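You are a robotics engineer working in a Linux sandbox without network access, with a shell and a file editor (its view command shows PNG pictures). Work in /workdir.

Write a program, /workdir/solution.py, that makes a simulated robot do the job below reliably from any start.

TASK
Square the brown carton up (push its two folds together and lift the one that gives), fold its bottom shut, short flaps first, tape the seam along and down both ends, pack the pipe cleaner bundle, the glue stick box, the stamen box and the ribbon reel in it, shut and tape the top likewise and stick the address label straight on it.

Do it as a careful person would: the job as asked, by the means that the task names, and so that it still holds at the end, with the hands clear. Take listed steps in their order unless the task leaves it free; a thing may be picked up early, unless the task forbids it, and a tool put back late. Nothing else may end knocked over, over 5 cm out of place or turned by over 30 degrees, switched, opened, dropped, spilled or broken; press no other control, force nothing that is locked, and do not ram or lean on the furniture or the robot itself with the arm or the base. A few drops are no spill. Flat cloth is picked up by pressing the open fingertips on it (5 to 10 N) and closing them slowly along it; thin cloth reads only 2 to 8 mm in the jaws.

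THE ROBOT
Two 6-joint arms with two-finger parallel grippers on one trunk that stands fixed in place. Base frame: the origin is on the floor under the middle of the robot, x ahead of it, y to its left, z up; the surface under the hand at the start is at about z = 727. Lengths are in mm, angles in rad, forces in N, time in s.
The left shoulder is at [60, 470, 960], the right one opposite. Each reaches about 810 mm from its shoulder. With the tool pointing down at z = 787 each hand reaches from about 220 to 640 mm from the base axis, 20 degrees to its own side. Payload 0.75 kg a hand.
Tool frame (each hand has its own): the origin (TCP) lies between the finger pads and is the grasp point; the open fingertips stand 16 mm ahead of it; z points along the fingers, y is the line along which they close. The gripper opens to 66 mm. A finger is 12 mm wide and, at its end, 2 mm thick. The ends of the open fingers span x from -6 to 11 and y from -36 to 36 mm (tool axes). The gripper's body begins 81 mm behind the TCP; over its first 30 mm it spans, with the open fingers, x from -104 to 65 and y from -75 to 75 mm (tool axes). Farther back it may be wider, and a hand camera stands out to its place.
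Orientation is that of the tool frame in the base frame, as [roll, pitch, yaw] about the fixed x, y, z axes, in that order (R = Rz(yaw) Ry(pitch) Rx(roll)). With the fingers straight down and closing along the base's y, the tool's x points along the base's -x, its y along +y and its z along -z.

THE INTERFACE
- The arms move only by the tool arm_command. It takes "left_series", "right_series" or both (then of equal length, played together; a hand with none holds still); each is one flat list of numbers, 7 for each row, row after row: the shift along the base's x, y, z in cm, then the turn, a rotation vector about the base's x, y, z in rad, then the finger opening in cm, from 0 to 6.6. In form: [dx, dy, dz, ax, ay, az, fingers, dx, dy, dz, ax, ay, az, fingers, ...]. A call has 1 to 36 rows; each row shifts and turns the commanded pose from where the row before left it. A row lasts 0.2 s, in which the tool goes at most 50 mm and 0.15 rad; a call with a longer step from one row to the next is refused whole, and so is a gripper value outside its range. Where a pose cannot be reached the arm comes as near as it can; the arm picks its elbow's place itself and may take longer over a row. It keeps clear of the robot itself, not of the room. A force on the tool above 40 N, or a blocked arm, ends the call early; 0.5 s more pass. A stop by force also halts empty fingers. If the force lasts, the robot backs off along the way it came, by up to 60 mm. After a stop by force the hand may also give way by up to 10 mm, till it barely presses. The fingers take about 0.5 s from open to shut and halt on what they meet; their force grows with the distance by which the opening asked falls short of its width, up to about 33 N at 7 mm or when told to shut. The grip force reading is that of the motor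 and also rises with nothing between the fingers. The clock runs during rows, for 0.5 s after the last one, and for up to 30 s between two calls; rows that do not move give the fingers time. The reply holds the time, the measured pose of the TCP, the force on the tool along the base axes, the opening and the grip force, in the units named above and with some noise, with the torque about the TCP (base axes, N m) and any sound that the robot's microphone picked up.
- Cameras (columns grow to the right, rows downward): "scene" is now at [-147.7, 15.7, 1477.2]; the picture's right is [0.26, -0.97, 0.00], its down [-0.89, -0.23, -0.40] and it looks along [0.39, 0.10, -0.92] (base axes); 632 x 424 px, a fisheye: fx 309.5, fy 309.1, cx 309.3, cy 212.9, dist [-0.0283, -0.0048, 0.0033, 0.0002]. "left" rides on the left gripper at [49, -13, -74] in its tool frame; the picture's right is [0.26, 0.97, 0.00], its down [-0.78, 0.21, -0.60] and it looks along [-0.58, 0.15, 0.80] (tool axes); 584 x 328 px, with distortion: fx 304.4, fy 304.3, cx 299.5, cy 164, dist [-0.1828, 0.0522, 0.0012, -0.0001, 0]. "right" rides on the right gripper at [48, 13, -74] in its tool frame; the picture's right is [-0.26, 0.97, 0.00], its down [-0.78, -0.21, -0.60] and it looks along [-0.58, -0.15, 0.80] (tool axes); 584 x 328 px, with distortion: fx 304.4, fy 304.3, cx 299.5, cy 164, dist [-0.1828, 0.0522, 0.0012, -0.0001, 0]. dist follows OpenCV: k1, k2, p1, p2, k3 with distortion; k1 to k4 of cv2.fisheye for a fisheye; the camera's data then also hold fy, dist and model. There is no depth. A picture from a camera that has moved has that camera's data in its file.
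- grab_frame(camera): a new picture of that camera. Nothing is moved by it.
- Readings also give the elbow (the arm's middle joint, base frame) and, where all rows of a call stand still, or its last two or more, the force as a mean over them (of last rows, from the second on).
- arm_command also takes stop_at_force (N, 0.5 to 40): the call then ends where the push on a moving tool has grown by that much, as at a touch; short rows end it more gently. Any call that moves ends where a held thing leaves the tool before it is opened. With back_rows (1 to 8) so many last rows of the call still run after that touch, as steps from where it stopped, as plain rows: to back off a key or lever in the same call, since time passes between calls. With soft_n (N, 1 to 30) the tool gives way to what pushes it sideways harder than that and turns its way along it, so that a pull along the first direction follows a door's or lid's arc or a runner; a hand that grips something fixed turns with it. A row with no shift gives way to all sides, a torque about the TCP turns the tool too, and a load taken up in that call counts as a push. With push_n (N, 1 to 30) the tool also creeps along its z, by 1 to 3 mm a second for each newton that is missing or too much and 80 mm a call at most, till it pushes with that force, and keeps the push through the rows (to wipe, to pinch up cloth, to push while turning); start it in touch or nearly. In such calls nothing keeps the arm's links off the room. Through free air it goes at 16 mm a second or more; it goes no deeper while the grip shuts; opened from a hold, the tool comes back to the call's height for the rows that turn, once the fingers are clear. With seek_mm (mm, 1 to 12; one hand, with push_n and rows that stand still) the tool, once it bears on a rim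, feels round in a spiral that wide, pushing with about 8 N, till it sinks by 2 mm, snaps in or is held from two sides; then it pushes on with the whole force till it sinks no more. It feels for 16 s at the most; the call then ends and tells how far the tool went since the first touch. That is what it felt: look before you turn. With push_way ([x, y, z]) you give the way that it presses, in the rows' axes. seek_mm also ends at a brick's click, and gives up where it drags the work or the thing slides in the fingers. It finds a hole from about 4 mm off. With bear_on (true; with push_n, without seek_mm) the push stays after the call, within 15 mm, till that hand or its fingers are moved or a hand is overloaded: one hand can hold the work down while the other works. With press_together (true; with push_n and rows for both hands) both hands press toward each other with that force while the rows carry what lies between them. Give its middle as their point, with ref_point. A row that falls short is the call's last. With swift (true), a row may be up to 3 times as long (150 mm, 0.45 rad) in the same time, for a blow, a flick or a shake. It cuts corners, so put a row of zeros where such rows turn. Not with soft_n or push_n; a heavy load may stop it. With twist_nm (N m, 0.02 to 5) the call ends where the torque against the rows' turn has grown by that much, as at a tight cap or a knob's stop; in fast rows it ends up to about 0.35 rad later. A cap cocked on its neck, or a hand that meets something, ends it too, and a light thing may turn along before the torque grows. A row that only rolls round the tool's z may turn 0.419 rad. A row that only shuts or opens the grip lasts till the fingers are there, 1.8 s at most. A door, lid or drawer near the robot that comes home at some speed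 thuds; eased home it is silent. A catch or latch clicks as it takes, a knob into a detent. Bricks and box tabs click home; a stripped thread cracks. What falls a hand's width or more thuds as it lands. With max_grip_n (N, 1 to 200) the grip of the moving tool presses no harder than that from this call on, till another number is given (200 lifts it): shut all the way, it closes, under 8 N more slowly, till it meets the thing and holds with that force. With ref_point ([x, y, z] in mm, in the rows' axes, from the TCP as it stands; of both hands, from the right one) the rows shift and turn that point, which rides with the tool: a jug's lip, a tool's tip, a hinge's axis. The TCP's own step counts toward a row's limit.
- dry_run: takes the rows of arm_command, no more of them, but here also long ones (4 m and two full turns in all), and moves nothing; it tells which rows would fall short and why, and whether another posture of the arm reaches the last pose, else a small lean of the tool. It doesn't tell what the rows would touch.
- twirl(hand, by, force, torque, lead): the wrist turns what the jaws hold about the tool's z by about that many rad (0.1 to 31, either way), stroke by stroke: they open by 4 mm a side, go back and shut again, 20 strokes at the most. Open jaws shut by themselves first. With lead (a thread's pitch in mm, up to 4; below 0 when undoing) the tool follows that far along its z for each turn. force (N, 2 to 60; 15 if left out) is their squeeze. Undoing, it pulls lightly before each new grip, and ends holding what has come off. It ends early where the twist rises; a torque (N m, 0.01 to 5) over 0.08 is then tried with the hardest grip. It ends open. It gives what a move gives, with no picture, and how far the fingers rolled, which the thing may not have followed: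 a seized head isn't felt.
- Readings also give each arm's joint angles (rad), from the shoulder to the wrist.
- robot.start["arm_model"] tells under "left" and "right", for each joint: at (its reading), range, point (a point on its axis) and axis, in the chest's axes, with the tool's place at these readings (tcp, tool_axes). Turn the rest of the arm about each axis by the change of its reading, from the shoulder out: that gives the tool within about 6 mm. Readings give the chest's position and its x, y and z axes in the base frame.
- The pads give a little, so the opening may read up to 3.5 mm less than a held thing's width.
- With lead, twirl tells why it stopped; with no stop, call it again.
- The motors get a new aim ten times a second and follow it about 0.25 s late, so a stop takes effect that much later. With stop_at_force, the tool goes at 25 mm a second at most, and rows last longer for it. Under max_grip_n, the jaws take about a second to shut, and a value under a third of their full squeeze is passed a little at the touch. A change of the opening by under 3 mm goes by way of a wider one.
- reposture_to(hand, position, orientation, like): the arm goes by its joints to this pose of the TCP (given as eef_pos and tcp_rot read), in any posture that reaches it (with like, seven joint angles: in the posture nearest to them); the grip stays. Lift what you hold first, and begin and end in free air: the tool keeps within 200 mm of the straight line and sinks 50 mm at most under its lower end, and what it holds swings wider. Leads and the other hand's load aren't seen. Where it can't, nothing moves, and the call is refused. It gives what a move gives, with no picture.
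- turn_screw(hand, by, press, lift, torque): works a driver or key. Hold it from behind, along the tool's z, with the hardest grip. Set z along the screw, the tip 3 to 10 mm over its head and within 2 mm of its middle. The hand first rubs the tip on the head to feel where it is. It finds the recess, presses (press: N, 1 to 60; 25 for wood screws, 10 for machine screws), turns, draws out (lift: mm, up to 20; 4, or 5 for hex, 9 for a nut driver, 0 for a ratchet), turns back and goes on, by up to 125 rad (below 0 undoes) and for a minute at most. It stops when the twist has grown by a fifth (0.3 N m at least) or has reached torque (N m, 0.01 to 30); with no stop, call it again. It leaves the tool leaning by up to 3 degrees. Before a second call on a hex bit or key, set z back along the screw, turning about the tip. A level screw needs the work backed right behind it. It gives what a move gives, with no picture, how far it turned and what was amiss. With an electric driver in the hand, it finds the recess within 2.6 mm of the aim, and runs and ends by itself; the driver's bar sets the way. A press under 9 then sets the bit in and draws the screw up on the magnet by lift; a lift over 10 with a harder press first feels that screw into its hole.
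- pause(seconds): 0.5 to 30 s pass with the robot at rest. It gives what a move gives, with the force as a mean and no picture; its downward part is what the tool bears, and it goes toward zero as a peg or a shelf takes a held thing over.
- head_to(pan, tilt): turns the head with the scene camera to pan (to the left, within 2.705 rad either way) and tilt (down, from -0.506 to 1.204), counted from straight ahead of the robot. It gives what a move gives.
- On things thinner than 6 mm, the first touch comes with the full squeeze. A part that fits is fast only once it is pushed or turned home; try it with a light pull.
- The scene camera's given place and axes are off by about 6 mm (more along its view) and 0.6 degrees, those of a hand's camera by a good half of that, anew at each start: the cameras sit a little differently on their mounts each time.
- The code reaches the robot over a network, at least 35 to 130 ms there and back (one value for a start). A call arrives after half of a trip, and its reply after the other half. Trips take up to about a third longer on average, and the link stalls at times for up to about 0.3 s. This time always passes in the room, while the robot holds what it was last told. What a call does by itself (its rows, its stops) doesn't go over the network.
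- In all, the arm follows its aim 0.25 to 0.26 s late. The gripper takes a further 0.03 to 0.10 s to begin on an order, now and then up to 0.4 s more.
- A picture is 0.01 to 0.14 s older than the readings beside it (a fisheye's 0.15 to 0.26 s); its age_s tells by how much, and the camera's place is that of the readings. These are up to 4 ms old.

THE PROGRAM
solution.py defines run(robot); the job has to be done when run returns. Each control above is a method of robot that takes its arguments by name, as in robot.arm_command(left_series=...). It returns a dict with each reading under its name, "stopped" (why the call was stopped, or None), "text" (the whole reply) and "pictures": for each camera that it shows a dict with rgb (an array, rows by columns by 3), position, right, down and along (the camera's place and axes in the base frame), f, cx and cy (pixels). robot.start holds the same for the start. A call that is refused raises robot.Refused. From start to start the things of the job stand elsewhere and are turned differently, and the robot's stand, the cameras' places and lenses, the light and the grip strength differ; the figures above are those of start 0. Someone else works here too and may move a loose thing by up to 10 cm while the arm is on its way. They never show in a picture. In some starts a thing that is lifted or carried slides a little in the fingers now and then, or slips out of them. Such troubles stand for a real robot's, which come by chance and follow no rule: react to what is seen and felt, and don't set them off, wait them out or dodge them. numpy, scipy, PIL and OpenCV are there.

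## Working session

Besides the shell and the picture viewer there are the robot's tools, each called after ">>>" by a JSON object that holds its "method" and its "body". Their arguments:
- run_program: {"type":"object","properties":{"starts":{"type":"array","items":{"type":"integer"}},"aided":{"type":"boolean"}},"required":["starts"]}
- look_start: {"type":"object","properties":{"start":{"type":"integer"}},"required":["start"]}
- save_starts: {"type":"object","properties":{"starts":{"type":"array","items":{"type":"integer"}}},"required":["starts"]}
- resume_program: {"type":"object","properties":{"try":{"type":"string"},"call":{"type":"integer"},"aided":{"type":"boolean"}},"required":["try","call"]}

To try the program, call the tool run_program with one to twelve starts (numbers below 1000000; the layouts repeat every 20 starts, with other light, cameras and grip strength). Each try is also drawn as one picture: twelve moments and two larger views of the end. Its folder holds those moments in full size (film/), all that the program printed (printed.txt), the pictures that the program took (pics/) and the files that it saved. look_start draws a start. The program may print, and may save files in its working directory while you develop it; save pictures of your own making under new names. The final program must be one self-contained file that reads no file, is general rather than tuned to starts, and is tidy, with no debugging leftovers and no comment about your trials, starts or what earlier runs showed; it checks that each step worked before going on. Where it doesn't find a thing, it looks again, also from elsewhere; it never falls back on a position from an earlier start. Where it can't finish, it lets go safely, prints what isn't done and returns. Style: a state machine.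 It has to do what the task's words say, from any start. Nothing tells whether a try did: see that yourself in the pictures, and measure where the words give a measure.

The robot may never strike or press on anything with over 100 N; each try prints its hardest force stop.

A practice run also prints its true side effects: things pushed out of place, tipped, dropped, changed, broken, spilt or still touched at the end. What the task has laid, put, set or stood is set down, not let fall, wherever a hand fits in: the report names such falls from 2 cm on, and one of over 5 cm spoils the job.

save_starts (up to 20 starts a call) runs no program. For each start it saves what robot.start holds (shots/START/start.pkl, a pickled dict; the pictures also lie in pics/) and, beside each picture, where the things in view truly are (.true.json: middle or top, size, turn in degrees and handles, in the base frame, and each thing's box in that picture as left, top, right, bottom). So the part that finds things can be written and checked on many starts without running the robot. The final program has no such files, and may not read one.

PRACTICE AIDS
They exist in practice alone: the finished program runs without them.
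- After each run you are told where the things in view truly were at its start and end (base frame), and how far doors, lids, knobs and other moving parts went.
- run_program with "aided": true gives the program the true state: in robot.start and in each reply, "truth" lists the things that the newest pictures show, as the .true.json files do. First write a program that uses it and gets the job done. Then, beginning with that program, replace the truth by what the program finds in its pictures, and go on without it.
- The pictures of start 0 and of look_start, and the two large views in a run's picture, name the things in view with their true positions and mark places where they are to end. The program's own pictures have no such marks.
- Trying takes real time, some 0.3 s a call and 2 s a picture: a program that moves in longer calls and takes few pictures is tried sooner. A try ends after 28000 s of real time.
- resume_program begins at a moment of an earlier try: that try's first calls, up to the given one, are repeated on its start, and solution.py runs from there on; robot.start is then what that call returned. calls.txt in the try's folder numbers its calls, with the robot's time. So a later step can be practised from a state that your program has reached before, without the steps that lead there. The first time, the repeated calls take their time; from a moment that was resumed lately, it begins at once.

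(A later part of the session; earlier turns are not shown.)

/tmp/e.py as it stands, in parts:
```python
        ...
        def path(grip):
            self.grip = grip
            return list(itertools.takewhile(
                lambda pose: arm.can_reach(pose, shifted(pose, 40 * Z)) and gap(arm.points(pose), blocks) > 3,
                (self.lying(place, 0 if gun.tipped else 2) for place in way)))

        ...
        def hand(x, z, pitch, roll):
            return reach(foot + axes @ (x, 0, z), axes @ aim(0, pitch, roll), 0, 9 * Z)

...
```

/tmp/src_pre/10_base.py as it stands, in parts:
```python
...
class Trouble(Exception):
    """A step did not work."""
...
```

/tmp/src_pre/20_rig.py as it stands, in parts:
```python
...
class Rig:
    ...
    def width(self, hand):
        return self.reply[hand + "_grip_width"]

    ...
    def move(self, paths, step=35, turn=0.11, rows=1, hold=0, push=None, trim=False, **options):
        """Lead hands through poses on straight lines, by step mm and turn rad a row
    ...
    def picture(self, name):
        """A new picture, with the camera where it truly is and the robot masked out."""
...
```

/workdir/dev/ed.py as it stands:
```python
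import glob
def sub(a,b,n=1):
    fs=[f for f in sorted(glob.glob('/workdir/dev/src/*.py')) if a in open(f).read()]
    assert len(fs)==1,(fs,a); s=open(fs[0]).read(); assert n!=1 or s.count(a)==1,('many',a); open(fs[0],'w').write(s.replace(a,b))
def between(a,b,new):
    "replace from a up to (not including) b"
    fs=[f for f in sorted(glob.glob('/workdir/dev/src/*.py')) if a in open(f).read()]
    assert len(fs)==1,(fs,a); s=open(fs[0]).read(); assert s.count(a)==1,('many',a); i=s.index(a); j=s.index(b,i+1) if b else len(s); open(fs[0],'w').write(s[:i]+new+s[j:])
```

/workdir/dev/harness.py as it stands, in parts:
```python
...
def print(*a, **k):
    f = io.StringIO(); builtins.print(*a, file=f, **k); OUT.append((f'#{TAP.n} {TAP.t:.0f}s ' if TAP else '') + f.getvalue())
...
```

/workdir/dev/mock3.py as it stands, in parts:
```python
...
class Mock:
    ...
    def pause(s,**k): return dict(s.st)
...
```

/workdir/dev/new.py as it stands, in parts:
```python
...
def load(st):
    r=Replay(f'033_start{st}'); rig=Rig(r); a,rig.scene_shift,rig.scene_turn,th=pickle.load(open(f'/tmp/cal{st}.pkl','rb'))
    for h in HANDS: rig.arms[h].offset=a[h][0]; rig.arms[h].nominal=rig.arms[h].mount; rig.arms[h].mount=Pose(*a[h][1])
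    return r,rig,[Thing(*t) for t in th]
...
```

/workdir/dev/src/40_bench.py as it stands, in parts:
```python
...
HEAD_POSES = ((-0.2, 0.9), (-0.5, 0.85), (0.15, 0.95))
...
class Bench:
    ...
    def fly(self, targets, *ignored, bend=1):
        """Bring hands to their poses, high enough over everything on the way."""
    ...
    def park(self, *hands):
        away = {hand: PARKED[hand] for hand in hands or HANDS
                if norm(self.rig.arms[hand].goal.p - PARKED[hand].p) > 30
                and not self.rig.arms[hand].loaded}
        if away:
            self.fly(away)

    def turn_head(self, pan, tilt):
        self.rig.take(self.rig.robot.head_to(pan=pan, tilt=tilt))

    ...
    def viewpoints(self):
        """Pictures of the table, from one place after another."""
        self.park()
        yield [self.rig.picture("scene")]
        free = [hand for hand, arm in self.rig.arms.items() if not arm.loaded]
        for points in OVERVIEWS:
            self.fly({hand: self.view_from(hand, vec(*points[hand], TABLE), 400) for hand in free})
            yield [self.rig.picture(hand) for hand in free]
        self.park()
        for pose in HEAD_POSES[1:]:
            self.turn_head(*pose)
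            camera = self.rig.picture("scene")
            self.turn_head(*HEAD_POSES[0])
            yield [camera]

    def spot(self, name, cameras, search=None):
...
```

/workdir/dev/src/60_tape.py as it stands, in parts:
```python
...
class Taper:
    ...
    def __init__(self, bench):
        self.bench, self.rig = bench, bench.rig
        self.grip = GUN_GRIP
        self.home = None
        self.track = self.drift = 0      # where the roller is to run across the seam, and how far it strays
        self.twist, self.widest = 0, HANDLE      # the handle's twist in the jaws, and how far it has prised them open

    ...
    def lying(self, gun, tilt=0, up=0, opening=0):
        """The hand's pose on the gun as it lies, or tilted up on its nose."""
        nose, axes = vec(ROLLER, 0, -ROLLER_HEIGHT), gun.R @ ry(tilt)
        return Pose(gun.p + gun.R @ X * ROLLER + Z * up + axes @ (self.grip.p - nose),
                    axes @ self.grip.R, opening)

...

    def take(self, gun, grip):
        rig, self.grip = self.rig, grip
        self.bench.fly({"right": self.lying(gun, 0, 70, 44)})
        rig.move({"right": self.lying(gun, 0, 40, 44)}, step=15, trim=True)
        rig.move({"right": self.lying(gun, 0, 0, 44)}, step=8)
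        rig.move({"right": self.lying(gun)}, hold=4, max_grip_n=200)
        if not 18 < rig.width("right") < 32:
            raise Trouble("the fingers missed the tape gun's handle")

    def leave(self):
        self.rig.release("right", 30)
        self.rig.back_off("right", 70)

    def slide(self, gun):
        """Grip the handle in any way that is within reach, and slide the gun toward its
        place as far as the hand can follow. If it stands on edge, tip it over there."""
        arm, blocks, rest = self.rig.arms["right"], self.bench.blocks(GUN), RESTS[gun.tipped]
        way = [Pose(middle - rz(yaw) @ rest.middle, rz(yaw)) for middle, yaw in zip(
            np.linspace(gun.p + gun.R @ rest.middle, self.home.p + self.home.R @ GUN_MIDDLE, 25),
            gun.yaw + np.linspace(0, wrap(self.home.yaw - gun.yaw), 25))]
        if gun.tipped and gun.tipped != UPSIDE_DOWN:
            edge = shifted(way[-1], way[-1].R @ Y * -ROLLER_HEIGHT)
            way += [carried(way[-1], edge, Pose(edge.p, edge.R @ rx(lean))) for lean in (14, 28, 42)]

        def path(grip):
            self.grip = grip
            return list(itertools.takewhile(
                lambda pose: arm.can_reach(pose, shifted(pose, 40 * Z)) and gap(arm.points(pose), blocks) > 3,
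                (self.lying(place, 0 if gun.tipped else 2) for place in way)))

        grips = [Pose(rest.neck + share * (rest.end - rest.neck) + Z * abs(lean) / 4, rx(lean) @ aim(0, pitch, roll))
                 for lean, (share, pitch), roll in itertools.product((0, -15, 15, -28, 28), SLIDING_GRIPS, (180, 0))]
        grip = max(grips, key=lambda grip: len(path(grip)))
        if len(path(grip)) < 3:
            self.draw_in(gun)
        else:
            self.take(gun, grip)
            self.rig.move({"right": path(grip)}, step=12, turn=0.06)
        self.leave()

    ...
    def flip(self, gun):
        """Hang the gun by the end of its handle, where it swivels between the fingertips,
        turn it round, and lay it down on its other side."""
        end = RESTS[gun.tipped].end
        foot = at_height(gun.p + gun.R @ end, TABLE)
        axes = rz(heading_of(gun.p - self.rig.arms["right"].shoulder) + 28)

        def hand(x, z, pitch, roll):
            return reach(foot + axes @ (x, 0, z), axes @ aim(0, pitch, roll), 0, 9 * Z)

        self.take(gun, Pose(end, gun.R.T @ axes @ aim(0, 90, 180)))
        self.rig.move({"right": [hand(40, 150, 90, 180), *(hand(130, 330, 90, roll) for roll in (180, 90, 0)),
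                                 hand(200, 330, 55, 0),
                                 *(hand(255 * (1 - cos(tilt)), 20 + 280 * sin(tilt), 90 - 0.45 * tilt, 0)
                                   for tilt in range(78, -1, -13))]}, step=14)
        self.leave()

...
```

```bash
cd /workdir/dev; python3 - <<'E'
exec(open('ed.py').read())
sub('''        self.park()
        for pose in HEAD_POSES[1:]:
            self.turn_head(*pose)
            camera = self.rig.picture("scene")
            self.turn_head(*HEAD_POSES[0])
''','''        for pose in HEAD_POSES[1:]:
            self.turn_head(*pose)
            camera = self.rig.picture("scene")
            self.turn_head(*HEAD_POSES[0])
            self.park()
''')
between('''    def take(self, gun, grip):''','''    def leave(self):''','''    def take(self, gun, grip):
        rig, self.grip = self.rig, grip
        opening = 54 if gun.tipped else 44
        self.bench.fly({"right": self.lying(gun, 0, 70, opening)})
        rig.move({"right": self.lying(gun, 0, 40, opening)}, step=15, trim=True)
        rig.move({"right": self.lying(gun, 0, 0, opening)}, step=8)
        rig.move({"right": self.lying(gun)}, hold=4, max_grip_n=200)
        if not 18 < rig.width("right") < opening - 11:
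            self.misses += 1
            raise Trouble("the fingers missed the tape gun's handle")

''')
sub('''        self.home = None
''','''        self.home, self.misses = None, 0
''')
sub('''        grip = max(grips, key=lambda grip: len(path(grip)))
''','''        grip = sorted(grips, key=lambda grip: -len(path(grip)))[self.misses % 3]
''')
sub('''hand(200, 330, 55, 0),''','''hand(200, 330, 40, 0),''')
sub('''90 - 0.45 * tilt''','''90 - 0.62 * tilt''')
E
python3 gmock.py 12 2>&1 | cut -c1-200
```

```text
55 1 cpu=1 grip [-180. 0. 12.] z[0.5, 0.0, -0.87] end [ 321. -588. 820.]
69 1 cpu=1 grip [-186. 0. 10.1] z[0.09, 0.0, -1.0] end [ 291. -638. 825.]
69 1 cpu=1 grip [-186. 0. 10.1] z[0.09, 0.0, -1.0] end [ 291. -638. 825.]
0 2 cpu=2 grip [-212. -32.3 -7. ] z[0.5, 0.0, -0.87] end [ 282. -644. 808.]
1 1 cpu=1 grip [-186. 0. 10.1] z[0.09, 0.0, -1.0] end [ 400. -688. 825.] take98:r-leaf=1.2 take99:r-leaf=1.2 slide132:r-leaf=1.2
12 2 cpu=1 grip [-248. -32.3 -2. ] z[-0.34, -0.24, -0.91] end [ 440. -573. 815.] take96:r-leaf=-12.9 take97:r-leaf=-15.7 take98:r-leaf=-18.4
16 2 cpu=1 DRAW grip [-212. -32.3 -7. ] z[0.5, 0.0, -0.87] end [ 437. -392. 850.]
3 2 cpu=2 grip [-212. -32.3 -7. ] z[0.5, 0.0, -0.87] end [ 364. -594. 808.]
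4 2 cpu=1 grip [-218. -32.3 -6.8] z[0.09, 0.0, -1.0] end [ 352. -490. 817.]
5 1 cpu=1 grip [-180. 0. 12.] z[0.5, 0.0, -0.87] end [ 287. -638. 820.]
5 1 cpu=1 grip [-180. 0. 12.] z[0.5, 0.0, -0.87] end [ 287. -638. 820.]
5 2 cpu=2 grip [-212. -32.3 -7. ] z[0.5, 0.0, -0.87] end [ 280. -644. 808.]
8 1 cpu=1 grip [-186. 0. 10.1] z[0.09, 0.0, -1.0] end [ 391. -538. 825.]
8 1 cpu=1 grip [-216. 0. 0.6] z[-0.34, 0.0, -0.94] end [ 389. -529. 815.]
9 2 cpu=2 grip [-212. -32.3 -7. ] z[0.5, 0.0, -0.87] end [ 260. -644. 808.]
```

```bash
cd /workdir/dev; cat x_job.py; cat harness.py | head -80; ./dr '070_*' | cut -c1-170 | head -120
```

```text
def carton_line(T):
    o=[]
    for n,t in T.items():
        if n.startswith('brown carton') and 'now' in t and t['n']>=TAP.n-1 and ('flap' in n and abs(t['now'])>1.5 or 'wall' in n and 'back' not in n): o.append(''.join(w[0] for w in n.split()[2:])+f"={t['now']:.0f}")
    return ' '.join(sorted(o))
def fresh(): return {n:t for n,t in TAP.T.items() if t['n']>=TAP.n-1}
def watch(cls,name,after=None,before=None):
    f=getattr(cls,name)
    def g(self,*a,**k):
        if before: before(self,*a,**k)
        r=None
        try: r=f(self,*a,**k); return r
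        finally:
            if after:
                try: after(self,r,*a,**k)
                except Exception as e: 
                    if TAP.T: print('watch',name,repr(e))
    setattr(cls,name,g)
def snap(job):
    rig=job.rig; keep=rig.robot,rig.reply; rig.robot=rig.reply=None
    def plain(v):
        if isinstance(v,(Job,Rig,Arm,Bench,Thing,Carton)): return ('obj',type(v).__name__,{k:plain(x) for k,x in v.__dict__.items() if not(k in('rig','bench') and not isinstance(v,Job)) and not hasattr(x,'bench')})
        if isinstance(v,tuple) and hasattr(v,'_fields'): return ('nt',type(v).__name__,[plain(x) for x in v])
        if type(v) is dict: return {k:plain(x) for k,x in v.items()}
        if type(v) is list: return [plain(x) for x in v]
        return v
    d=plain(job); d[2]['_sub']={k:{a:plain(b) for a,b in x.__dict__.items() if a not in('rig','bench')} for k,x in job.__dict__.items() if hasattr(x,'bench')}
    rig.robot,rig.reply=keep; TAP.marks.append((TAP.n,job.state,pickle.dumps(d)))
def restore(tap,blob):
    def live(v):
        if isinstance(v,tuple) and v[:1]==('obj',): o=object.__new__(globals()[v[1]]); o.__dict__.update({k:live(x) for k,x in v[2].items()}); return o
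        if isinstance(v,tuple) and v[:1]==('nt',): return globals()[v[1]](*map(live,v[2]))
        if type(v) is dict: return {k:live(x) for k,x in v.items()}
        if type(v) is list: return [live(x) for x in v]
        return v
    old=live(pickle.loads(blob)); old.rig.robot=tap; old.rig.take(tap.start if 'left_eef_pos' in tap.start else tap.pause(seconds=.5))
    keep=Rig; globals()['Rig']=lambda r:old.rig; job=Job(tap); globals()['Rig']=keep
    job.bench.__dict__.update(old.__dict__.pop('bench').__dict__)
    for t in job.bench.things.values(): t.tipped=getattr(t,'tipped',False); t.shape=Thing(t.name,tipped=t.tipped).shape
    for k,d in old.__dict__.pop('_sub').items(): getattr(job,k).__dict__.update(d)
    job.__dict__.update(old.__dict__); return job
F0=[0]
class Halt(BaseException): pass
def main(tap):
    states=[n for n,f in Job.__dict__.items() if callable(f) and f.__code__.co_argcount==1 and n not in('run','let_go','report','see_carton') and n[0]!='_']
    def enter(job,*a):
        snap(job)
        if job.state==globals().get('STOP') or sum(job.failures.values())>=globals().get('FAILS',99)+F0[0] or TAP.t>globals().get('TMAX',2500): raise Halt
    for n in states: watch(Job,n,lambda job,r,n=n:print('==',n,'->',r,carton_line(TAP.T)),enter)
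    def spotted(b,r,name,cams,search=None):
        e=perr(TAP.T,b.things[name]) if r and TAP.T else ZERO
        if not r or search or abs(e).max()>(7 if TAP.n>45 else 25): print('  spot',name,r,len(cams),*([e,round(b.things[name].score,2)] if r else []))
    watch(Bench,'spot',spotted)
    def fitted(c,r,*a,**k):
        if not isinstance(c,Tube): print('  fit',c.place,'err',c.place-true_box(fresh()),round(c.score,2),[int(a) for a in c.flaps.values()])
    watch(Carton,'fit',fitted)
    watch(Bench,'see_tube',lambda b,r:print('  tube',b.carton.place,b.carton.angle,round(b.carton.score,2)))
    watch(Bench,'see_flat',lambda b,r,c:print('  flat',r,'err',r-true_place(TAP.T,'flat carton')))
    watch(Folder,'drag',lambda f,r,place,side,shift:print('  drag',place,side,shift[:2],'plan',dragged(place,side,shift),'got',true_place(TAP.T,'flat carton') if TAP.T else ''))
    watch(Handler,'pick',lambda h,r,name,g:print('  pick',name,g.hand,g.pose.p,h.rig.width(g.hand)))
    watch(Handler,'put',lambda h,r,hand,pose:print('  put',pose.p))
    def rolled(rig,r,paths,**k):
        if 'right' in paths and sys._getframe(2).f_code.co_name in('roll','see_roller') and rig.arms['right'].loaded:
            c=job.bench.carton; own,true=((p-c.at(0,0,CARD/2))@c.R for p in true_gun(job.taper))
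            print('  roller',own,'true',true,'miss',rig.miss('right')@c.R,'F',(vec(*rig.reply['right_contact_force'])@c.R).round(),'box',true_box(fresh())-c.place)
    if globals().get('ROLL'): watch(Rig,'move',rolled)
    watch(Taper,'see_roller',lambda t,r:print('  grip',t.grip.p-GUN_GRIP.p,np.degrees(rotvec(t.grip.R@GUN_GRIP.R.T))[1].round(1)))
    def packed(h,r,names):
        c=h.bench.carton
        print('  packed',r,*[(n[:4],(vec(*t['centre'])-at_height(c.top,MAT))@c.R,round(t['yaw']-c.place[2]),t['tilt']) for n,t in fresh().items() if n in ITEMS and norm(vec(*t['centre'])-c.middle)<130])
    watch(Handler,'see_packed',packed)
    watch(Labeller,'see_label',lambda l,r:print('  label',r,{k:v for k,v in TAP.T.get('address label',{}).items() if k in('centre','yaw','tilt','foot_top_z')},l.bench.carton.place))
    if 'extra' in globals(): extra()
    job=restore(tap,zlib.decompress(base64.b64decode(BLOB))) if 'BLOB' in globals() else Job(tap)
    F0[0]=sum(job.failures.values())
    try: job.run()
    except Halt: pass
def true_gun(taper):
    t=TAP.T.get('blue tape gun'); P=taper.rig.arms['right'].pose(); G=P.R@taper.grip.R.T; own=P.p-G@taper.grip.p
    if not t or t['n']<TAP.n: return own,own*np.nan
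    c,h=np.array(t['centre']),np.array(t['handles'][0]); G=rotmat(np.cross(G@unit([93,17.7,0]),unit(c-h)))@G
    return own,(c+h)/2-G@vec(-187.5,41.15,0)


# ---- dev harness
import sys, pickle, builtins, io, time, base64, zlib, traceback
np.set_printoptions(precision=1, suppress=True, linewidth=200)
OUT = []
TAP = None
def print(*a, **k):
    f = io.StringIO(); builtins.print(*a, file=f, **k); OUT.append((f'#{TAP.n} {TAP.t:.0f}s ' if TAP else '') + f.getvalue())
class Tap:
    def __init__(s, robot, n=0):
        s.r = robot; s.start = robot.start; s.Refused = robot.Refused; s.n = n; s.log = []; s.T = {}; s.t = 0; s.marks = []
        s.note('start', {}, robot.start)
    def note(s, name, kw, r):
        s.t = r.get('t', s.t)
        for t in r.get('truth', []): s.T[t['name']] = dict(t, n=s.n)
        e = {k: v for k, v in r.items() if k != 'pictures'}
        e.update(n=s.n, call=name, kw=kw, pics={c: {k: v for k, v in P.items() if k != 'rgb'} for c, P in (r.get('pictures') or {}).items()})
        s.log.append(e)
        extra = [l for l in r.get('text', '').split('\n') if l.startswith('heard')]
        if name == 'arm_command' and (extra or r['stopped']): print('  TEXT', extra, r['stopped'] or '')
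    def __getattr__(s, name):
        def call(**kw):
            r = getattr(s.r, name)(**kw); s.n += 1; s.note(name, kw, r); return r
        return call
def run(robot):
    global TAP
    TAP = Tap(robot, globals().get('N0', 0))
    try: main(TAP)
    except Exception: print(traceback.format_exc()[-1500:])
    finally:
        pickle.dump(TAP.log, open('log.pkl', 'wb')); pickle.dump(TAP.marks, open('marks.pkl', 'wb')); open('out.txt', 'w').write(''.join(OUT))
-- 0
148 DROP 1 | 162 slide UD s94 -> flipped [523 -576 7] 0 | 173 flip UD s91 -> [521 -599 16] 0 | 177 OK | 187 DROP 2 | 203 check_gun: the tape gun is no longer where it was
-- 12
138 DROP 1 | 153 slide UD s75 -> flipped [642 -486 24] 0 | 164 flip UD s86 -> [663 -533 27] 0 | 168 OK | 178 DROP 2 | 189 slide on edge s9 -> back [491 -426 65] 0 | 189 c
-- 13
159 DROP 1 | 177 slide s64 -> [618 -638 9] 0 | 181 OK | 192 DROP 2 | 207 slide UD s89 -> flipped [607 -569 9] 0 | 218 flip UD s86 -> [604 -592 18] 0 | 222 OK | 233 DROP 3
-- 16
123 DROP 1 | 142 slide s72 -> [611 -536 8] 0 | 146 OK | 157 DROP 2 | 176 slide s69 -> [619 -549 8] 0 | 180 OK | 190 DROP 3 | 204 slide UD s86 -> flipped [606 -468 10] 0 |
-- 2
207 DROP 1 | 218 slide on edge s75 -> back [450 -516 91] 0 | 218 check_gun: the fingers missed the tape gun's handle | 230 slide on edge s76 -> back [450 -516 90] 0 | 230
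-- 4
149 DROP 1 | 165 slide [406 -823 308] 1 -> [577 -487 12] 0 | 169 OK | 180 DROP 2 | 196 slide s69 -> [579 -481 12] 0 | 200 OK | 211 DROP 3 | 222 draw_in UD s69 -> flipped 
-- 5
132 DROP 1 | 146 slide UD s88 -> flipped [518 -569 9] 0 | 157 flip UD s86 -> [519 -601 16] 0 | 161 OK | 172 DROP 2 | 185 slide s74 -> [196 -607 -85] 0 | 185 check_gun: th
-- 8
144 DROP 1 | 158 slide UD s9 -> flipped [600 -463 12] 0 | 169 flip UD s88 -> [592 -453 28] 0 | 180 slide s92 -> [606 -540 8] 0 | 184 OK | 195 DROP 2 | 209 slide UD s75 ->
```

```bash
cd /workdir/dev; python3 - <<'E'
s=open('bld').read()
s=s.replace('''        s+=f'\\nN0={n}\\nBLOB={base64.b64encode(zlib.compress(blob))!r}\\n'; print('resume',d.split('/')[-1],n)
''','''        e=[e for e in pickle.load(open(d+'/log.pkl','rb')) if e['n']<=n and 'right_eef_pos' in e][-1]
        s+=f'\\nRESUMES.append(({e["t"]},{n},{base64.b64encode(zlib.compress(blob))!r}))\\n'; print('resume',d.split('/')[-1],n,e['t'])
''')
open('bld','w').write(s)
s=open('harness.py').read()
s=s.replace('''    global TAP
    TAP = Tap''','''    global TAP, N0, BLOB
    if RESUMES:
        t = robot.start['t'] if 't' in robot.start else robot.pause(seconds=.5)['t']
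        _, N0, BLOB = min(RESUMES, key=lambda r: abs(r[0] - t))
    TAP = Tap''').replace('TAP = None\n','TAP = None; RESUMES = []\n')
open('harness.py','w').write(s)
E
for r in 070_start12 070_start2 070_start8 070_start0 070_start16 070_start5; do echo $r; grep -n "DROP\|== check_gun\|GUN" ../runs/$r/out.txt | cut -c1-130 | head -14; done
```

```text
070_start12
37:#138 343s DROP 1 back 0
40:#153 385s   GUN slide upside down [ 428.8 -444.2  156.9] 0.75 -> flipped [ 642.5 -486.    24. ] 0
42:#164 431s   GUN flip upside down [ 654.8 -484.5   22.8] 0.86 -> lying [ 663.3 -533.5   27. ] 0
45:#168 442s == check_gun -> check_tape bbf=49 fbf=49 lbf=89 rbf=89 rw=87
50:#178 467s DROP 2 forth 4
53:#189 493s   GUN slide on edge [ 498.1 -425.3   67.1] 0.9 -> back [ 491.1 -426.8   65.9] 0
54:#189 493s == check_gun -> None fbf=49 rbf=89 rw=87
57:#200 521s   GUN slide on edge [ 499.8 -425.9   65.7] 0.92 -> back [ 493.6 -427.5   64. ] 0
58:#200 521s == check_gun -> None fbf=49 rbf=89 rw=87
61:#211 548s   GUN slide on edge [ 501.  -426.2   64.4] 0.93 -> back [ 493.6 -427.5   64. ] 0
62:#211 548s == check_gun -> None fbf=49 rbf=89 rw=87
64:#216 555s == check_gun -> check_tape fbf=49 rbf=89 rw=87
66:#221 562s   GUN slide on edge [ 501.  -426.2   64.4] 0.93 -> back [ 495.  -427.7   62.6] 0
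70:#232 590s   GUN slide on edge [ 503.1 -427.5   62.4] 0.95 -> back [ 496.4 -427.9   61.2] 0
070_start2
54:#207 535s DROP 1 forth 4
57:#218 567s   GUN slide on edge [ 447.1 -515.5   92.6] 0.75 -> back [ 450.6 -516.    91.2] 0
58:#218 567s == check_gun -> None 
61:#230 598s   GUN slide on edge [ 448.9 -515.1   91.2] 0.76 -> back [ 450.8 -516.    90.6] 0
62:#230 598s == check_gun -> None 
65:#242 629s   GUN slide on edge [ 450.6 -515.9   89.8] 0.75 -> back [ 453.4 -516.    88.8] 0
66:#242 629s == check_gun -> None 
68:#247 636s == check_gun -> check_tape 
70:#252 644s   GUN slide on edge [ 450.6 -515.9   89.8] 0.75 -> back [ 453.2 -516.    89.4] 0
74:#264 675s   GUN slide on edge [ 451.7 -515.    88.9] 0.75 -> back [ 454.6 -515.1   88.2] 0
78:#276 707s   GUN slide on edge [ 452.1 -514.4   88.2] 0.78 -> back [ 453.6 -515.1   88.2] 0
82:#288 739s   GUN slide on edge [ 452.8 -513.8   87.6] 0.77 -> back [ 456.3 -515.2   86.3] 0
86:#300 771s   GUN slide on edge [ 453.6 -513.3   86.5] 0.78 -> back [ 456.3 -515.2   86.3] 0
070_start8
30:#144 353s DROP 1 back 5
33:#158 395s   GUN slide upside down [ 581.1 -357.    40.1] 0.9 -> flipped [ 600.5 -463.8   12. ] 0
35:#169 445s   GUN flip upside down [ 594.3 -466.4   11. ] 0.88 -> lying [ 592. -453.   28.] 0
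37:#180 472s   GUN slide False [ 586.6 -453.1   28.4] 0.92 -> lying [ 606.6 -540.9    8. ] 0
39:#184 487s == check_gun -> check_tape bbf=48 fbf=48 rbf=87 rw=90
44:#195 520s DROP 2 back 3
47:#209 558s   GUN slide upside down [ 392.9 -340.2   43.9] 0.75 -> flipped [ 601.9 -467.    11. ] 0
49:#220 604s   GUN flip upside down [ 595.1 -468.1   10.7] 0.88 -> lying [ 592. -454.   28.] 0
51:#231 631s   GUN slide False [ 587.1 -454.8   28. ] 0.92 -> lying [ 607.9 -533.2   11. ] 0
53:#235 645s == check_gun -> check_tape bbf=48 fbf=48 rbf=87 rw=90
58:#245 669s DROP 3 forth 2
61:#261 706s   GUN slide False [ 559.1 -634.    21. ] 0.87 -> lying [ 609.5 -534.8   10. ] 0
63:#265 720s == check_gun -> check_tape bbf=48 fbf=48 lbf=87 rbf=87 rw=90
68:#275 746s DROP 4 forth 4
070_start0
31:#148 364s DROP 1 back 2
34:#162 405s   GUN slide upside down [ 337.9 -433.8   83.9] 0.94 -> flipped [ 523.9 -576.2    7. ] 0
36:#173 458s   GUN flip upside down [ 528.9 -573.1    7. ] 0.91 -> lying [ 521.3 -599.2   16. ] 0
38:#177 470s == check_gun -> check_tape bbf=48 fbf=49 lbf=89 rbf=89
42:#187 492s DROP 2 forth 1
48:#203 586s == check_gun -> None bbf=48 fbf=49 lbf=89 rbf=89 rw=87
54:#219 684s == check_gun -> None bbf=48 fbf=49 lbf=89 rbf=89 rw=87
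60:#235 786s == check_gun -> None bbf=48 fbf=49 lbf=89 rbf=89 rw=87
62:#240 795s == check_gun -> check_tape bbf=48 fbf=49 lbf=89 lw=87 rbf=89 rw=87
070_start16
25:#123 297s DROP 1 back 1
29:#142 347s   GUN slide False [ 629.6 -292.8  118.2] 0.72 -> lying [ 611.6 -536.9    8. ] 0
31:#146 358s == check_gun -> check_tape bbf=47 fbf=48 lbf=87 rbf=87 rw=90
36:#157 386s DROP 2 back 0
39:#176 435s   GUN slide False [ 732.7 -290.7   99.1] 0.69 -> lying [ 619.6 -549.9    8. ] 0
41:#180 446s == check_gun -> check_tape bbf=47 fbf=48 lbf=87 rbf=87
45:#190 466s DROP 3 forth 0
48:#204 508s   GUN slide upside down [ 661.  -486.8  357.3] 0.86 -> flipped [ 606.2 -468.3   10. ] 0
51:#213 550s   GUN flip upside down [ 617.4 -468.2    9.8] 0.89 -> odd [ 440.  -590.   -53.6] 0
52:#213 550s == check_gun -> None bbf=47 fbf=48 lbf=87 rbf=87
58:#224 600s == check_gun -> None bbf=47 lbf=87 lw=90 rbf=87 rw=90
65:#244 731s == check_gun -> None fbf=48 rbf=87
67:#249 767s == check_gun -> check_tape fbf=48 rbf=87
070_start5
28:#132 326s DROP 1 forth 2
31:#146 367s   GUN slide upside down [ 437.9 -451.4   68.9] 0.88 -> flipped [ 518.4 -569.6    9. ] 0
33:#157 420s   GUN flip upside down [ 518.3 -570.8    8.5] 0.86 -> lying [ 519.3 -601.2   16. ] 0
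35:#161 431s == check_gun -> check_tape bbf=48 fbf=49 lbf=88 rbf=88
40:#172 465s DROP 2 back 4
44:#185 508s   GUN slide False [ 144.  -439.   178.8] 0.74 -> lying [ 196.5 -607.8  -85. ] 0
45:#185 508s == check_gun -> None fbf=49 lbf=88 rbf=88 rw=88
49:#198 548s   GUN slide False [ 144.  -440.   178.9] 0.73 -> lying [ 196.5 -607.8  -85. ] 0
50:#198 548s == check_gun -> None fbf=49 lbf=88 rbf=88 rw=88
54:#211 588s   GUN slide False [ 145.2 -439.1  178.7] 0.74 -> lying [ 196.5 -607.8  -85. ] 0
55:#211 588s == check_gun -> None fbf=49 lbf=88 rbf=88 rw=88
57:#216 595s == check_gun -> check_tape bbf=48 fbf=49 lbf=88 rbf=88 rw=88
60:#222 617s   GUN slide False [ 144.9 -439.2  178.5] 0.74 -> lying [ 196.5 -607.8  -85. ] 0
65:#235 657s   GUN slide False [ 145.1 -439.8  178.9] 0.72 -> lying [ 196.5 -607.8  -85. ] 0
```

```bash
cd /workdir/dev; ./bld from=070_start12:check_gun:1 from=070_start2:check_gun:0 from=070_start0:check_gun:1 from=070_start16:check_gun:2 from=070_start5:check_gun:1 fails=3 stop=check_tape
```

```text
resume 070_start12 183 473.9
resume 070_start2 212 542.2
resume 070_start0 192 498.7
resume 070_start16 195 473.5
resume 070_start5 177 471.9
```

>>> {"method": "resume_program", "body": {"try": "070_start12", "call": 183, "aided": true}}

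```text
start 12: the program ran to its end; ended at 565 s after 27 calls; force stops 0; side effects: none; picture: runs/071_start12/film.png
truly, at the start (base frame, mm): brown carton middle [373.0, -198.0, 729.0], turned -91.0 degrees; pipe cleaner bundle middle [393.0, -8.0, 739.0], turned -36.0 degrees; brown carton inside top [329.0, -198.0, 805.0], turned -91.0 degrees; glue stick box middle [321.0, 139.0, 734.0], turned -9.0 degrees; stamen box middle [427.0, 111.0, 739.0], turned -167.0 degrees; ribbon reel middle [577.0, 37.0, 737.0], turned 5.0 degrees; address label middle [518.0, 145.0, 800.0], turned -93.0 degrees; brown carton back top flap middle [461.0, -349.0, 738.0], turned to 0.0 degrees (shut 90.0, open 0.0); brown carton back wall middle [372.0, -348.0, 738.0], turned to 178.0 degrees (shut 90.0, open 0.0); brown carton front top flap middle [462.0, -199.0, 729.0], turned to 0.0 degrees (shut 90.0, open 0.0); brown carton left top flap middle [459.0, -169.0, 735.0], turned to 0.0 degrees (shut 90.0, open 0.0); brown carton left wall middle [374.0, -168.0, 735.0], turned to 2.0 degrees (shut 90.0, open 0.0); brown carton back bottom flap middle [283.0, -347.0, 738.0], turned to 0.0 degrees (shut 90.0, open 0.0); blue tape gun middle [520.0, -559.0, 754.0], turned 13.0 degrees; label feeder middle [556.0, 143.0, 762.0], turned -93.0 degrees; brown carton front bottom flap middle [285.0, -197.0, 729.0], turned to 0.0 degrees (shut 90.0, open 0.0)
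truly, at the end (base frame, mm): brown carton middle [292.0, -259.0, 853.0], turned -43.0 degrees; pipe cleaner bundle middle [393.0, -8.0, 739.0], turned -36.0 degrees; glue stick box middle [321.0, 139.0, 734.0], turned -9.0 degrees; stamen box middle [427.0, 111.0, 739.0], turned -167.0 degrees; ribbon reel middle [533.0, 11.0, 737.0], turned 27.0 degrees; address label middle [518.0, 145.0, 800.0], turned -93.0 degrees; blue tape gun middle [519.0, -561.0, 754.0], turned 13.0 degrees; brown carton right wall middle [425.0, -277.0, 853.0], turned to 87.4 degrees (shut 90.0, open 0.0); brown carton right bottom flap middle [398.0, -250.0, 901.0], turned to 88.7 degrees (shut 90.0, open 0.0); brown carton right top flap middle [425.0, -277.0, 769.0], turned to -0.0 degrees (shut 90.0, open 0.0); brown carton front bottom flap middle [311.0, -237.0, 929.0], turned to 48.8 degrees (shut 90.0, open 0.0); brown carton back bottom flap middle [381.0, -171.0, 929.0], turned to 48.9 degrees (shut 90.0, open 0.0); hamper tray middle [416.0, 390.0, 740.0], turned -90.0 degrees; brown carton front top flap middle [292.0, -258.0, 765.0], turned to 0.3 degrees (shut 90.0, open 0.0); brown carton left bottom flap middle [295.0, -159.0, 901.0], turned to 88.7 degrees (shut 90.0, open 0.0)
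truly, parts that move: brown carton back top flap turns from 90 (shut) to 0 (open) degrees: 0 at the start, 0 to 3.4 on the way, 1.2 at the end; brown carton back wall turns from 90 (shut) to 0 (open) degrees: 178 at the start, 45 to 178 on the way, 92.6 at the end; brown carton front top flap turns from 90 (shut) to 0 (open) degrees: 0 at the start, 0 to 0.6 on the way, 0.3 at the end; brown carton left top flap turns from 90 (shut) to 0 (open) degrees: 0 at the start, 0 to 0 on the way, 0 at the end; brown carton left wall turns from 90 (shut) to 0 (open) degrees: 2 at the start, 2 to 135 on the way, 87.4 at the end; brown carton back bottom flap turns from 90 (shut) to 0 (open) degrees: 0 at the start, -1.2 to 90.3 on the way, 48.9 at the end; brown carton front bottom flap turns from 90 (shut) to 0 (open) degrees: 0 at the start, -0.2 to 90.3 on the way, 48.8 at the end; brown carton left bottom flap turns from 90 (shut) to 0 (open) degrees: 0 at the start, 0 to 129.9 on the way, 88.7 at the end
```

>>> {"method": "resume_program", "body": {"try": "070_start2", "call": 212, "aided": true}}

```text
start 2: the program ran to its end; ended at 633 s after 25 calls; force stops 0; side effects: none; picture: runs/072_start2/film.png
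truly, at the start (base frame, mm): brown carton middle [412.0, -217.0, 729.0], turned -116.0 degrees; pipe cleaner bundle middle [299.0, -30.0, 737.0], turned -2.0 degrees; brown carton inside top [372.0, -197.0, 805.0], turned -116.0 degrees; glue stick box middle [226.0, 39.0, 734.0], turned 4.0 degrees; stamen box middle [236.0, -129.0, 741.0], turned 90.0 degrees; ribbon reel middle [265.0, 121.0, 737.0], turned -143.0 degrees; address label middle [478.0, 71.0, 800.0], turned -79.0 degrees; brown carton back wall middle [346.0, -352.0, 738.0], turned to 178.0 degrees (shut 90.0, open 0.0); brown carton left wall middle [425.0, -190.0, 735.0], turned to 2.0 degrees (shut 90.0, open 0.0); brown carton front top flap middle [492.0, -256.0, 729.0], turned to 0.0 degrees (shut 90.0, open 0.0); brown carton back top flap middle [426.0, -391.0, 738.0], turned to 0.0 degrees (shut 90.0, open 0.0); brown carton left top flap middle [501.0, -227.0, 735.0], turned to 0.0 degrees (shut 90.0, open 0.0); brown carton front bottom flap middle [332.0, -178.0, 729.0], turned to 0.0 degrees (shut 90.0, open 0.0); brown carton left bottom flap middle [349.0, -153.0, 735.0], turned to 0.0 degrees (shut 90.0, open 0.0); brown carton back bottom flap middle [266.0, -312.0, 738.0], turned to 0.0 degrees (shut 90.0, open 0.0); label feeder middle [516.0, 78.0, 762.0], turned -79.0 degrees
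truly, at the end (base frame, mm): brown carton middle [308.0, -254.0, 853.0], turned -46.0 degrees; pipe cleaner bundle middle [415.0, 115.0, 737.0], turned 43.0 degrees; brown carton inside top [363.0, -200.0, 898.0], turned -46.0 degrees; glue stick box middle [216.0, 45.0, 734.0], turned 9.0 degrees; stamen box middle [296.0, -514.0, 739.0], turned 0.0 degrees; ribbon reel middle [265.0, 121.0, 737.0], turned -143.0 degrees; address label middle [478.0, 71.0, 800.0], turned -79.0 degrees; blue tape gun middle [384.0, -607.0, 754.0], turned 8.0 degrees; brown carton right bottom flap middle [411.0, -249.0, 902.0], turned to 86.8 degrees (shut 90.0, open 0.0); brown carton front bottom flap middle [328.0, -234.0, 930.0], turned to 48.2 degrees (shut 90.0, open 0.0); brown carton right top flap middle [438.0, -277.0, 769.0], turned to 0.0 degrees (shut 90.0, open 0.0); hamper tray middle [316.0, 340.0, 740.0], turned -90.0 degrees; brown carton front top flap middle [308.0, -254.0, 765.0], turned to 0.5 degrees (shut 90.0, open 0.0); brown carton back bottom flap middle [398.0, -166.0, 930.0], turned to 47.9 degrees (shut 90.0, open 0.0)
truly, parts that move: brown carton back wall turns from 90 (shut) to 0 (open) degrees: 178 at the start, 45 to 178 on the way, 90.1 at the end; brown carton left wall turns from 90 (shut) to 0 (open) degrees: 2 at the start, 2 to 135 on the way, 89.9 at the end; brown carton front top flap turns from 90 (shut) to 0 (open) degrees: 0 at the start, -0.6 to 1 on the way, 0.5 at the end; brown carton back top flap turns from 90 (shut) to 0 (open) degrees: 0 at the start, 0 to 3 on the way, 1 at the end; brown carton left top flap turns from 90 (shut) to 0 (open) degrees: 0 at the start, 0 to 0 on the way, 0 at the end; brown carton front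 bottom flap turns from 90 (shut) to 0 (open) degrees: 0 at the start, -1.5 to 90.3 on the way, 48.2 at the end; brown carton left bottom flap turns from 90 (shut) to 0 (open) degrees: 0 at the start, 0 to 130.2 on the way, 86.8 at the end; brown carton back bottom flap turns from 90 (shut) to 0 (open) degrees: 0 at the start, -4.2 to 89.5 on the way, 47.9 at the end
```

>>> {"method": "resume_program", "body": {"try": "070_start0", "call": 192, "aided": true}}

```text
start 0: the program ran to its end; ended at 808 s after 48 calls; force stops 0; side effects: none; picture: runs/073_start0/film.png
truly, at the start (base frame, mm): pipe cleaner bundle middle [330.0, -2.0, 737.0], turned 11.0 degrees; brown carton inside top [340.0, -203.0, 805.0], turned -123.0 degrees; glue stick box middle [234.0, 61.0, 734.0], turned 0.0 degrees; stamen box middle [258.0, 133.0, 739.0], turned -83.0 degrees; ribbon reel middle [342.0, 101.0, 737.0], turned -41.0 degrees; address label middle [465.0, 23.0, 800.0], turned -96.0 degrees; brown carton left wall middle [394.0, -201.0, 735.0], turned to 2.0 degrees (shut 90.0, open 0.0); brown carton left top flap middle [465.0, -247.0, 735.0], turned to 0.0 degrees (shut 90.0, open 0.0); brown carton left bottom flap middle [322.0, -156.0, 735.0], turned to 0.0 degrees (shut 90.0, open 0.0); brown carton front top flap middle [452.0, -275.0, 729.0], turned to 0.0 degrees (shut 90.0, open 0.0); brown carton front bottom flap middle [303.0, -179.0, 729.0], turned to 0.0 degrees (shut 90.0, open 0.0); brown carton back wall middle [297.0, -353.0, 738.0], turned to 178.0 degrees (shut 90.0, open 0.0); brown carton back top flap middle [372.0, -401.0, 738.0], turned to 0.0 degrees (shut 90.0, open 0.0); brown carton back bottom flap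 middle [222.0, -305.0, 738.0], turned to 0.0 degrees (shut 90.0, open 0.0); label feeder middle [503.0, 19.0, 762.0], turned -96.0 degrees; carton leaflet middle [689.0, -287.0, 858.0], turned -92.0 degrees
truly, at the end (base frame, mm): brown carton middle [299.0, -261.0, 853.0], turned -43.0 degrees; pipe cleaner bundle middle [330.0, -2.0, 737.0], turned 11.0 degrees; brown carton inside top [351.0, -205.0, 898.0], turned -43.0 degrees; glue stick box middle [234.0, 61.0, 734.0], turned 0.0 degrees; stamen box middle [258.0, 133.0, 739.0], turned -83.0 degrees; ribbon reel middle [342.0, 101.0, 737.0], turned -41.0 degrees; address label middle [465.0, 23.0, 800.0], turned -96.0 degrees; brown carton front bottom flap middle [319.0, -240.0, 929.0], turned to 49.2 degrees (shut 90.0, open 0.0); brown carton right bottom flap middle [405.0, -253.0, 901.0], turned to 88.7 degrees (shut 90.0, open 0.0); brown carton right wall middle [432.0, -280.0, 853.0], turned to 87.4 degrees (shut 90.0, open 0.0); brown carton back bottom flap middle [389.0, -174.0, 930.0], turned to 48.1 degrees (shut 90.0, open 0.0); brown carton left bottom flap middle [302.0, -162.0, 901.0], turned to 88.7 degrees (shut 90.0, open 0.0); brown carton right top flap middle [432.0, -280.0, 769.0], turned to 0.0 degrees (shut 90.0, open 0.0); brown carton front top flap middle [300.0, -261.0, 765.0], turned to 1.1 degrees (shut 90.0, open 0.0); brown carton back wall middle [408.0, -153.0, 853.0], turned to 92.6 degrees (shut 90.0, open 0.0); brown carton left wall middle [276.0, -134.0, 853.0], turned to 87.4 degrees (shut 90.0, open 0.0)
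truly, parts that move: brown carton left wall turns from 90 (shut) to 0 (open) degrees: 2 at the start, 2 to 135 on the way, 87.4 at the end; brown carton left top flap turns from 90 (shut) to 0 (open) degrees: 0 at the start, 0 to 0 on the way, 0 at the end; brown carton left bottom flap turns from 90 (shut) to 0 (open) degrees: 0 at the start, 0 to 130 on the way, 88.7 at the end; brown carton front top flap turns from 90 (shut) to 0 (open) degrees: 0 at the start, -0.5 to 1.1 on the way, 1.1 at the end; brown carton front bottom flap turns from 90 (shut) to 0 (open) degrees: 0 at the start, -0.2 to 90.3 on the way, 49.2 at the end; brown carton back wall turns from 90 (shut) to 0 (open) degrees: 178 at the start, 45 to 178 on the way, 92.6 at the end; brown carton back top flap turns from 90 (shut) to 0 (open) degrees: 0 at the start, -0.4 to 3 on the way, -0.3 at the end; brown carton back bottom flap turns from 90 (shut) to 0 (open) degrees: 0 at the start, -0.9 to 89.1 on the way, 48.1 at the end
```

>>> {"method": "resume_program", "body": {"try": "070_start16", "call": 195, "aided": true}}

```text
start 16: the program ran to its end; ended at 614 s after 35 calls; force stops 0; side effects: none; picture: runs/074_start16/film.png
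truly, at the start (base frame, mm): brown carton middle [433.0, -105.0, 729.0], turned -90.0 degrees; pipe cleaner bundle middle [383.0, 82.0, 737.0], turned 0.0 degrees; brown carton inside top [388.0, -105.0, 805.0], turned -90.0 degrees; glue stick box middle [363.0, 155.0, 734.0], turned -2.0 degrees; stamen box middle [376.0, 247.0, 739.0], turned -163.0 degrees; ribbon reel middle [488.0, 140.0, 737.0], turned 92.0 degrees; address label middle [556.0, 145.0, 800.0], turned -90.0 degrees; brown carton front bottom flap middle [344.0, -105.0, 729.0], turned to 0.0 degrees (shut 90.0, open 0.0); brown carton back bottom flap middle [344.0, -255.0, 738.0], turned to 0.0 degrees (shut 90.0, open 0.0); brown carton left bottom flap middle [348.0, -75.0, 735.0], turned to 0.0 degrees (shut 90.0, open 0.0); brown carton back wall middle [433.0, -255.0, 738.0], turned to 178.0 degrees (shut 90.0, open 0.0); brown carton left wall middle [433.0, -75.0, 735.0], turned to 2.0 degrees (shut 90.0, open 0.0); brown carton front top flap middle [522.0, -105.0, 729.0], turned to 0.0 degrees (shut 90.0, open 0.0); brown carton back top flap middle [522.0, -255.0, 738.0], turned to 0.0 degrees (shut 90.0, open 0.0); brown carton left top flap middle [518.0, -75.0, 735.0], turned to 0.0 degrees (shut 90.0, open 0.0); label feeder middle [594.0, 145.0, 762.0], turned -90.0 degrees
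truly, at the end (base frame, mm): brown carton middle [304.0, -205.0, 853.0], turned -45.0 degrees; pipe cleaner bundle middle [383.0, 82.0, 737.0], turned 0.0 degrees; glue stick box middle [363.0, 155.0, 734.0], turned -2.0 degrees; stamen box middle [376.0, 247.0, 739.0], turned -163.0 degrees; ribbon reel middle [488.0, 140.0, 737.0], turned 92.0 degrees; address label middle [556.0, 145.0, 800.0], turned -90.0 degrees; blue tape gun middle [461.0, -507.0, 754.0], turned 11.0 degrees; brown carton right wall middle [434.0, -227.0, 853.0], turned to 89.9 degrees (shut 90.0, open 0.0); brown carton right bottom flap middle [407.0, -200.0, 902.0], turned to 86.7 degrees (shut 90.0, open 0.0); brown carton right top flap middle [434.0, -227.0, 769.0], turned to -0.0 degrees (shut 90.0, open 0.0); brown carton front bottom flap middle [324.0, -185.0, 930.0], turned to 48.3 degrees (shut 90.0, open 0.0); brown carton front top flap middle [304.0, -205.0, 765.0], turned to 0.5 degrees (shut 90.0, open 0.0); brown carton back bottom flap middle [393.0, -117.0, 930.0], turned to 47.1 degrees (shut 90.0, open 0.0); hamper tray middle [416.0, 440.0, 740.0], turned -90.0 degrees; brown carton back wall middle [413.0, -97.0, 853.0], turned to 90.1 degrees (shut 90.0, open 0.0); brown carton left bottom flap middle [310.0, -102.0, 902.0], turned to 86.8 degrees (shut 90.0, open 0.0)
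truly, parts that move: brown carton front bottom flap turns from 90 (shut) to 0 (open) degrees: 0 at the start, 0 to 90.3 on the way, 48.3 at the end; brown carton back bottom flap turns from 90 (shut) to 0 (open) degrees: 0 at the start, -10.6 to 88.3 on the way, 47.1 at the end; brown carton left bottom flap turns from 90 (shut) to 0 (open) degrees: 0 at the start, 0 to 129.7 on the way, 86.8 at the end; brown carton back wall turns from 90 (shut) to 0 (open) degrees: 178 at the start, 45 to 178 on the way, 90.1 at the end; brown carton left wall turns from 90 (shut) to 0 (open) degrees: 2 at the start, 2 to 135 on the way, 89.9 at the end; brown carton front top flap turns from 90 (shut) to 0 (open) degrees: 0 at the start, -2.6 to 1.1 on the way, 0.5 at the end; brown carton back top flap turns from 90 (shut) to 0 (open) degrees: 0 at the start, 0 to 4.1 on the way, -0 at the end; brown carton left top flap turns from 90 (shut) to 0 (open) degrees: 0 at the start, 0 to 0 on the way, 0 at the end
```

```bash
cd /workdir/dev; for r in 071_start12 072_start2 073_start0 074_start16; do echo "-- $r"; cut -c1-150 ../runs/$r/out.txt | head -24; done
```

```text
-- 071_start12
#185 476s   spot tape gun True 1 [-49.1  -4.5   0.1] 0.9
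#196 516s   spot tape gun True 1 [ 7.6  0.5 -0.5] 0.95
#198 525s   spot tape gun True 1 [8.7 4.2 0.2] 1.0
#208 555s   spot tape gun True 1 [7.7 2.1 0.1] 0.95
#210 565s   spot tape gun True 1 [7.6 3.6 0.1] 0.99
#210 565s == check_gun -> check_tape bbf=49 fbf=49 lbf=89 rbf=89 rw=87
-- 072_start2
#214 547s   spot tape gun True 1 [-49.4 -30.1  -0.5] 0.76
#226 600s   spot tape gun True 1 [-1.1  2.1  0.1] 1.0
#237 632s   spot tape gun True 1 [-1.5  0.1 -0.3] 0.92
#237 632s == check_gun -> check_tape bbf=48 fbf=48 rbf=87
-- 073_start0
#194 503s   spot tape gun False 1
#197 524s   spot tape gun False 3
#200 558s   spot tape gun True 5 [ 71.4  49.5 -92. ] 0.54
#203 591s   spot tape gun False 1
#203 591s == check_gun -> None bbf=48 fbf=49 lbf=89 rbf=89 rw=87
#203 591s check_gun: the tape gun is no longer where it was
#210 607s   spot tape gun False 1
#213 630s   spot tape gun False 3
#216 662s   spot tape gun True 5 [ 70.8  47.7 -92.8] 0.53
#219 696s   spot tape gun False 1
#219 696s == check_gun -> None bbf=48 fbf=49 lbf=89 rbf=89 rw=87
#219 696s check_gun: the tape gun is no longer where it was
#226 711s   spot tape gun False 1
#229 733s   spot tape gun False 3
#232 766s   spot tape gun True 5 [ 72.2  50.  -91.5] 0.52
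#235 799s   spot tape gun False 1
#235 799s == check_gun -> None bbf=48 fbf=49 lbf=89 rbf=89 rw=87
#235 799s check_gun: the tape gun is no longer where it was
-- 074_start16
#197 480s   spot tape gun True 1 [ 3.8 97.  -0.8] 0.86
#206 521s   spot tape gun True 1 [-16.   95.   -1.2] 0.88
#219 579s   spot tape gun True 1 [ 5.7 -4.1 -1.1] 0.91
#230 614s   spot tape gun True 1 [ 5.6 -2.6 -0.7] 0.99
#230 614s == check_gun -> check_tape bbf=47 fbf=48 lbf=87 rbf=87 rw=90
```

```bash
cd /workdir/dev
cat mk; time PERT=1 bash mk 2>&1 | cut -c1-220 | tail -25
```

```text
#!/bin/bash
cd /workdir/dev; export OMP_NUM_THREADS=1; python3 mock3.py "$@" > /tmp/m1 2>&1; sed -E 's/ (drag-?1\[[^]]*\]|[a-z]{4})>(\[[^]]*\]|None)/./g; s/calls=[0-9]* pics=[0-9]* cpu=[0-9]*//' /tmp/m1 | cut -c1-250
0: t=1090 ..
1: t=1128 ...
2: t=1133 .... pick80:l-plat=-18.7
3: t=1081 .
4: t=1100 .. square124:r-tape=-0.2 carry188:r-tape=-3.8 carry190:r-tape=-3.9 carry191:r-tape=-2.5
5: t=1083 . square124:r-tape=1.9
6: t=1107 ..
7: t=1114 ..
8: t=1086 
9: t=1105 .
10: t=1097 . square124:r-tape=1.2
11: t=1108 . square124:r-tape=0.5
12: t=1085 .
13: t=1094 ..
14: t=1090 ..
15: t=1076 .. carry191:r-tape=0.4
16: t=1060 
17: t=1103 ..
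18: t=1105 ..
19: t=1090 .. carry190:r-tape=0.4 carry191:r-tape=-2.3 carry179:r-tape=1.7
real	5m53.289s
user	11m26.816s
sys	0m2.386s
```

```bash
cd /workdir/dev; grep -h "spot tape gun" ../runs/06[0-8]_*/out.txt | awk '{print $6, $7, $NF}' | sort | uniq -c | sort -k2,2 -k4,4n | head -24
```

```text
      9 False 1 1
      1 False 3 3
      1 False 5 5
      1 True 3 0.48
      1 True 1 0.5
      2 True 1 0.64
      3 True 1 0.65
      1 True 1 0.83
      3 True 1 0.84
      3 True 1 0.85
      5 True 1 0.86
      7 True 1 0.87
     15 True 1 0.88
     25 True 1 0.89
     38 True 1 0.9
     16 True 1 0.91
     24 True 1 0.92
      8 True 1 0.93
      8 True 1 0.94
      4 True 1 0.95
      6 True 1 0.96
      4 True 1 0.97
     10 True 1 0.98
     65 True 1 0.99
```

```bash
cd /workdir/dev; ./bld final; python3 -m pyflakes ../solution.py 2>&1 | head; wc ../solution.py; sed -n 1,60p ../solution.py; grep -n "print(" ../solution.py; grep -n "open(\|truth" ../solution.py
```

```text
python3.13: No module named pyflakes
  2314  13161 112913 ../solution.py
"""Set up, tape, pack, shut and label a carton with two arms.

The job is a state machine (class Job). Every state looks before it acts and
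checks its result; one that fails is tried again a few times. Lengths are in
mm and forces in N. Joint angles are in rad, all other angles in degrees.
"""
import copy
import itertools
import math
from collections import Counter, namedtuple

import cv2
import numpy as np
from scipy.optimize import least_squares
from scipy.spatial.transform import Rotation


class Trouble(Exception):
    """A step did not work."""


class OutOfReach(Trouble):
    """An arm cannot take a pose."""


class Stopped(Trouble):
    """The robot ended a move early."""


# ---------------------------------------------------------------- geometry

X, Y, Z = np.eye(3)
ZERO = np.zeros(3)
Pose = namedtuple("Pose", "p R grip", defaults=(None,))


def vec(*values):
    return np.array(values, float)


def norm(v):
    return float(np.linalg.norm(v))


def unit(v):
    return np.asarray(v, float) / norm(v)


def sin(degrees):
    return math.sin(math.radians(degrees))


def cos(degrees):
    return math.cos(math.radians(degrees))


def rx(a):
    return np.array([[1, 0, 0], [0, cos(a), -sin(a)], [0, sin(a), cos(a)]])


649:    def footprint(self, margin=0, count=32):
1248:        self.rig.arms[hand].carry((item.footprint() - pose.p) @ pose.R, 0.5)
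1250:        covered = PLATFORM[-1, 0] + 16 - item.footprint()[:, 0].min()
1272:            if gap(there.footprint(), blocks) > 22:
1273:                around = np.vstack([there.footprint(margin) for margin in (-10, 10, 28)])
1390:            5 * (margin - gap(Thing("flat carton", place).footprint(count=100), blocks)),
1407:        items = [self.bench.things[name].footprint() for name in ITEMS]
2058:        print("Not done: " + "; ".join(self.to_do) if self.to_do else "The job is done.")
2064:            print(f"{name}: {trouble}")
2114:            return (gap(item.footprint(), work) > 8
2119:                   if gap(item.footprint(), zones) < 8 or not handy(item, 2))
```

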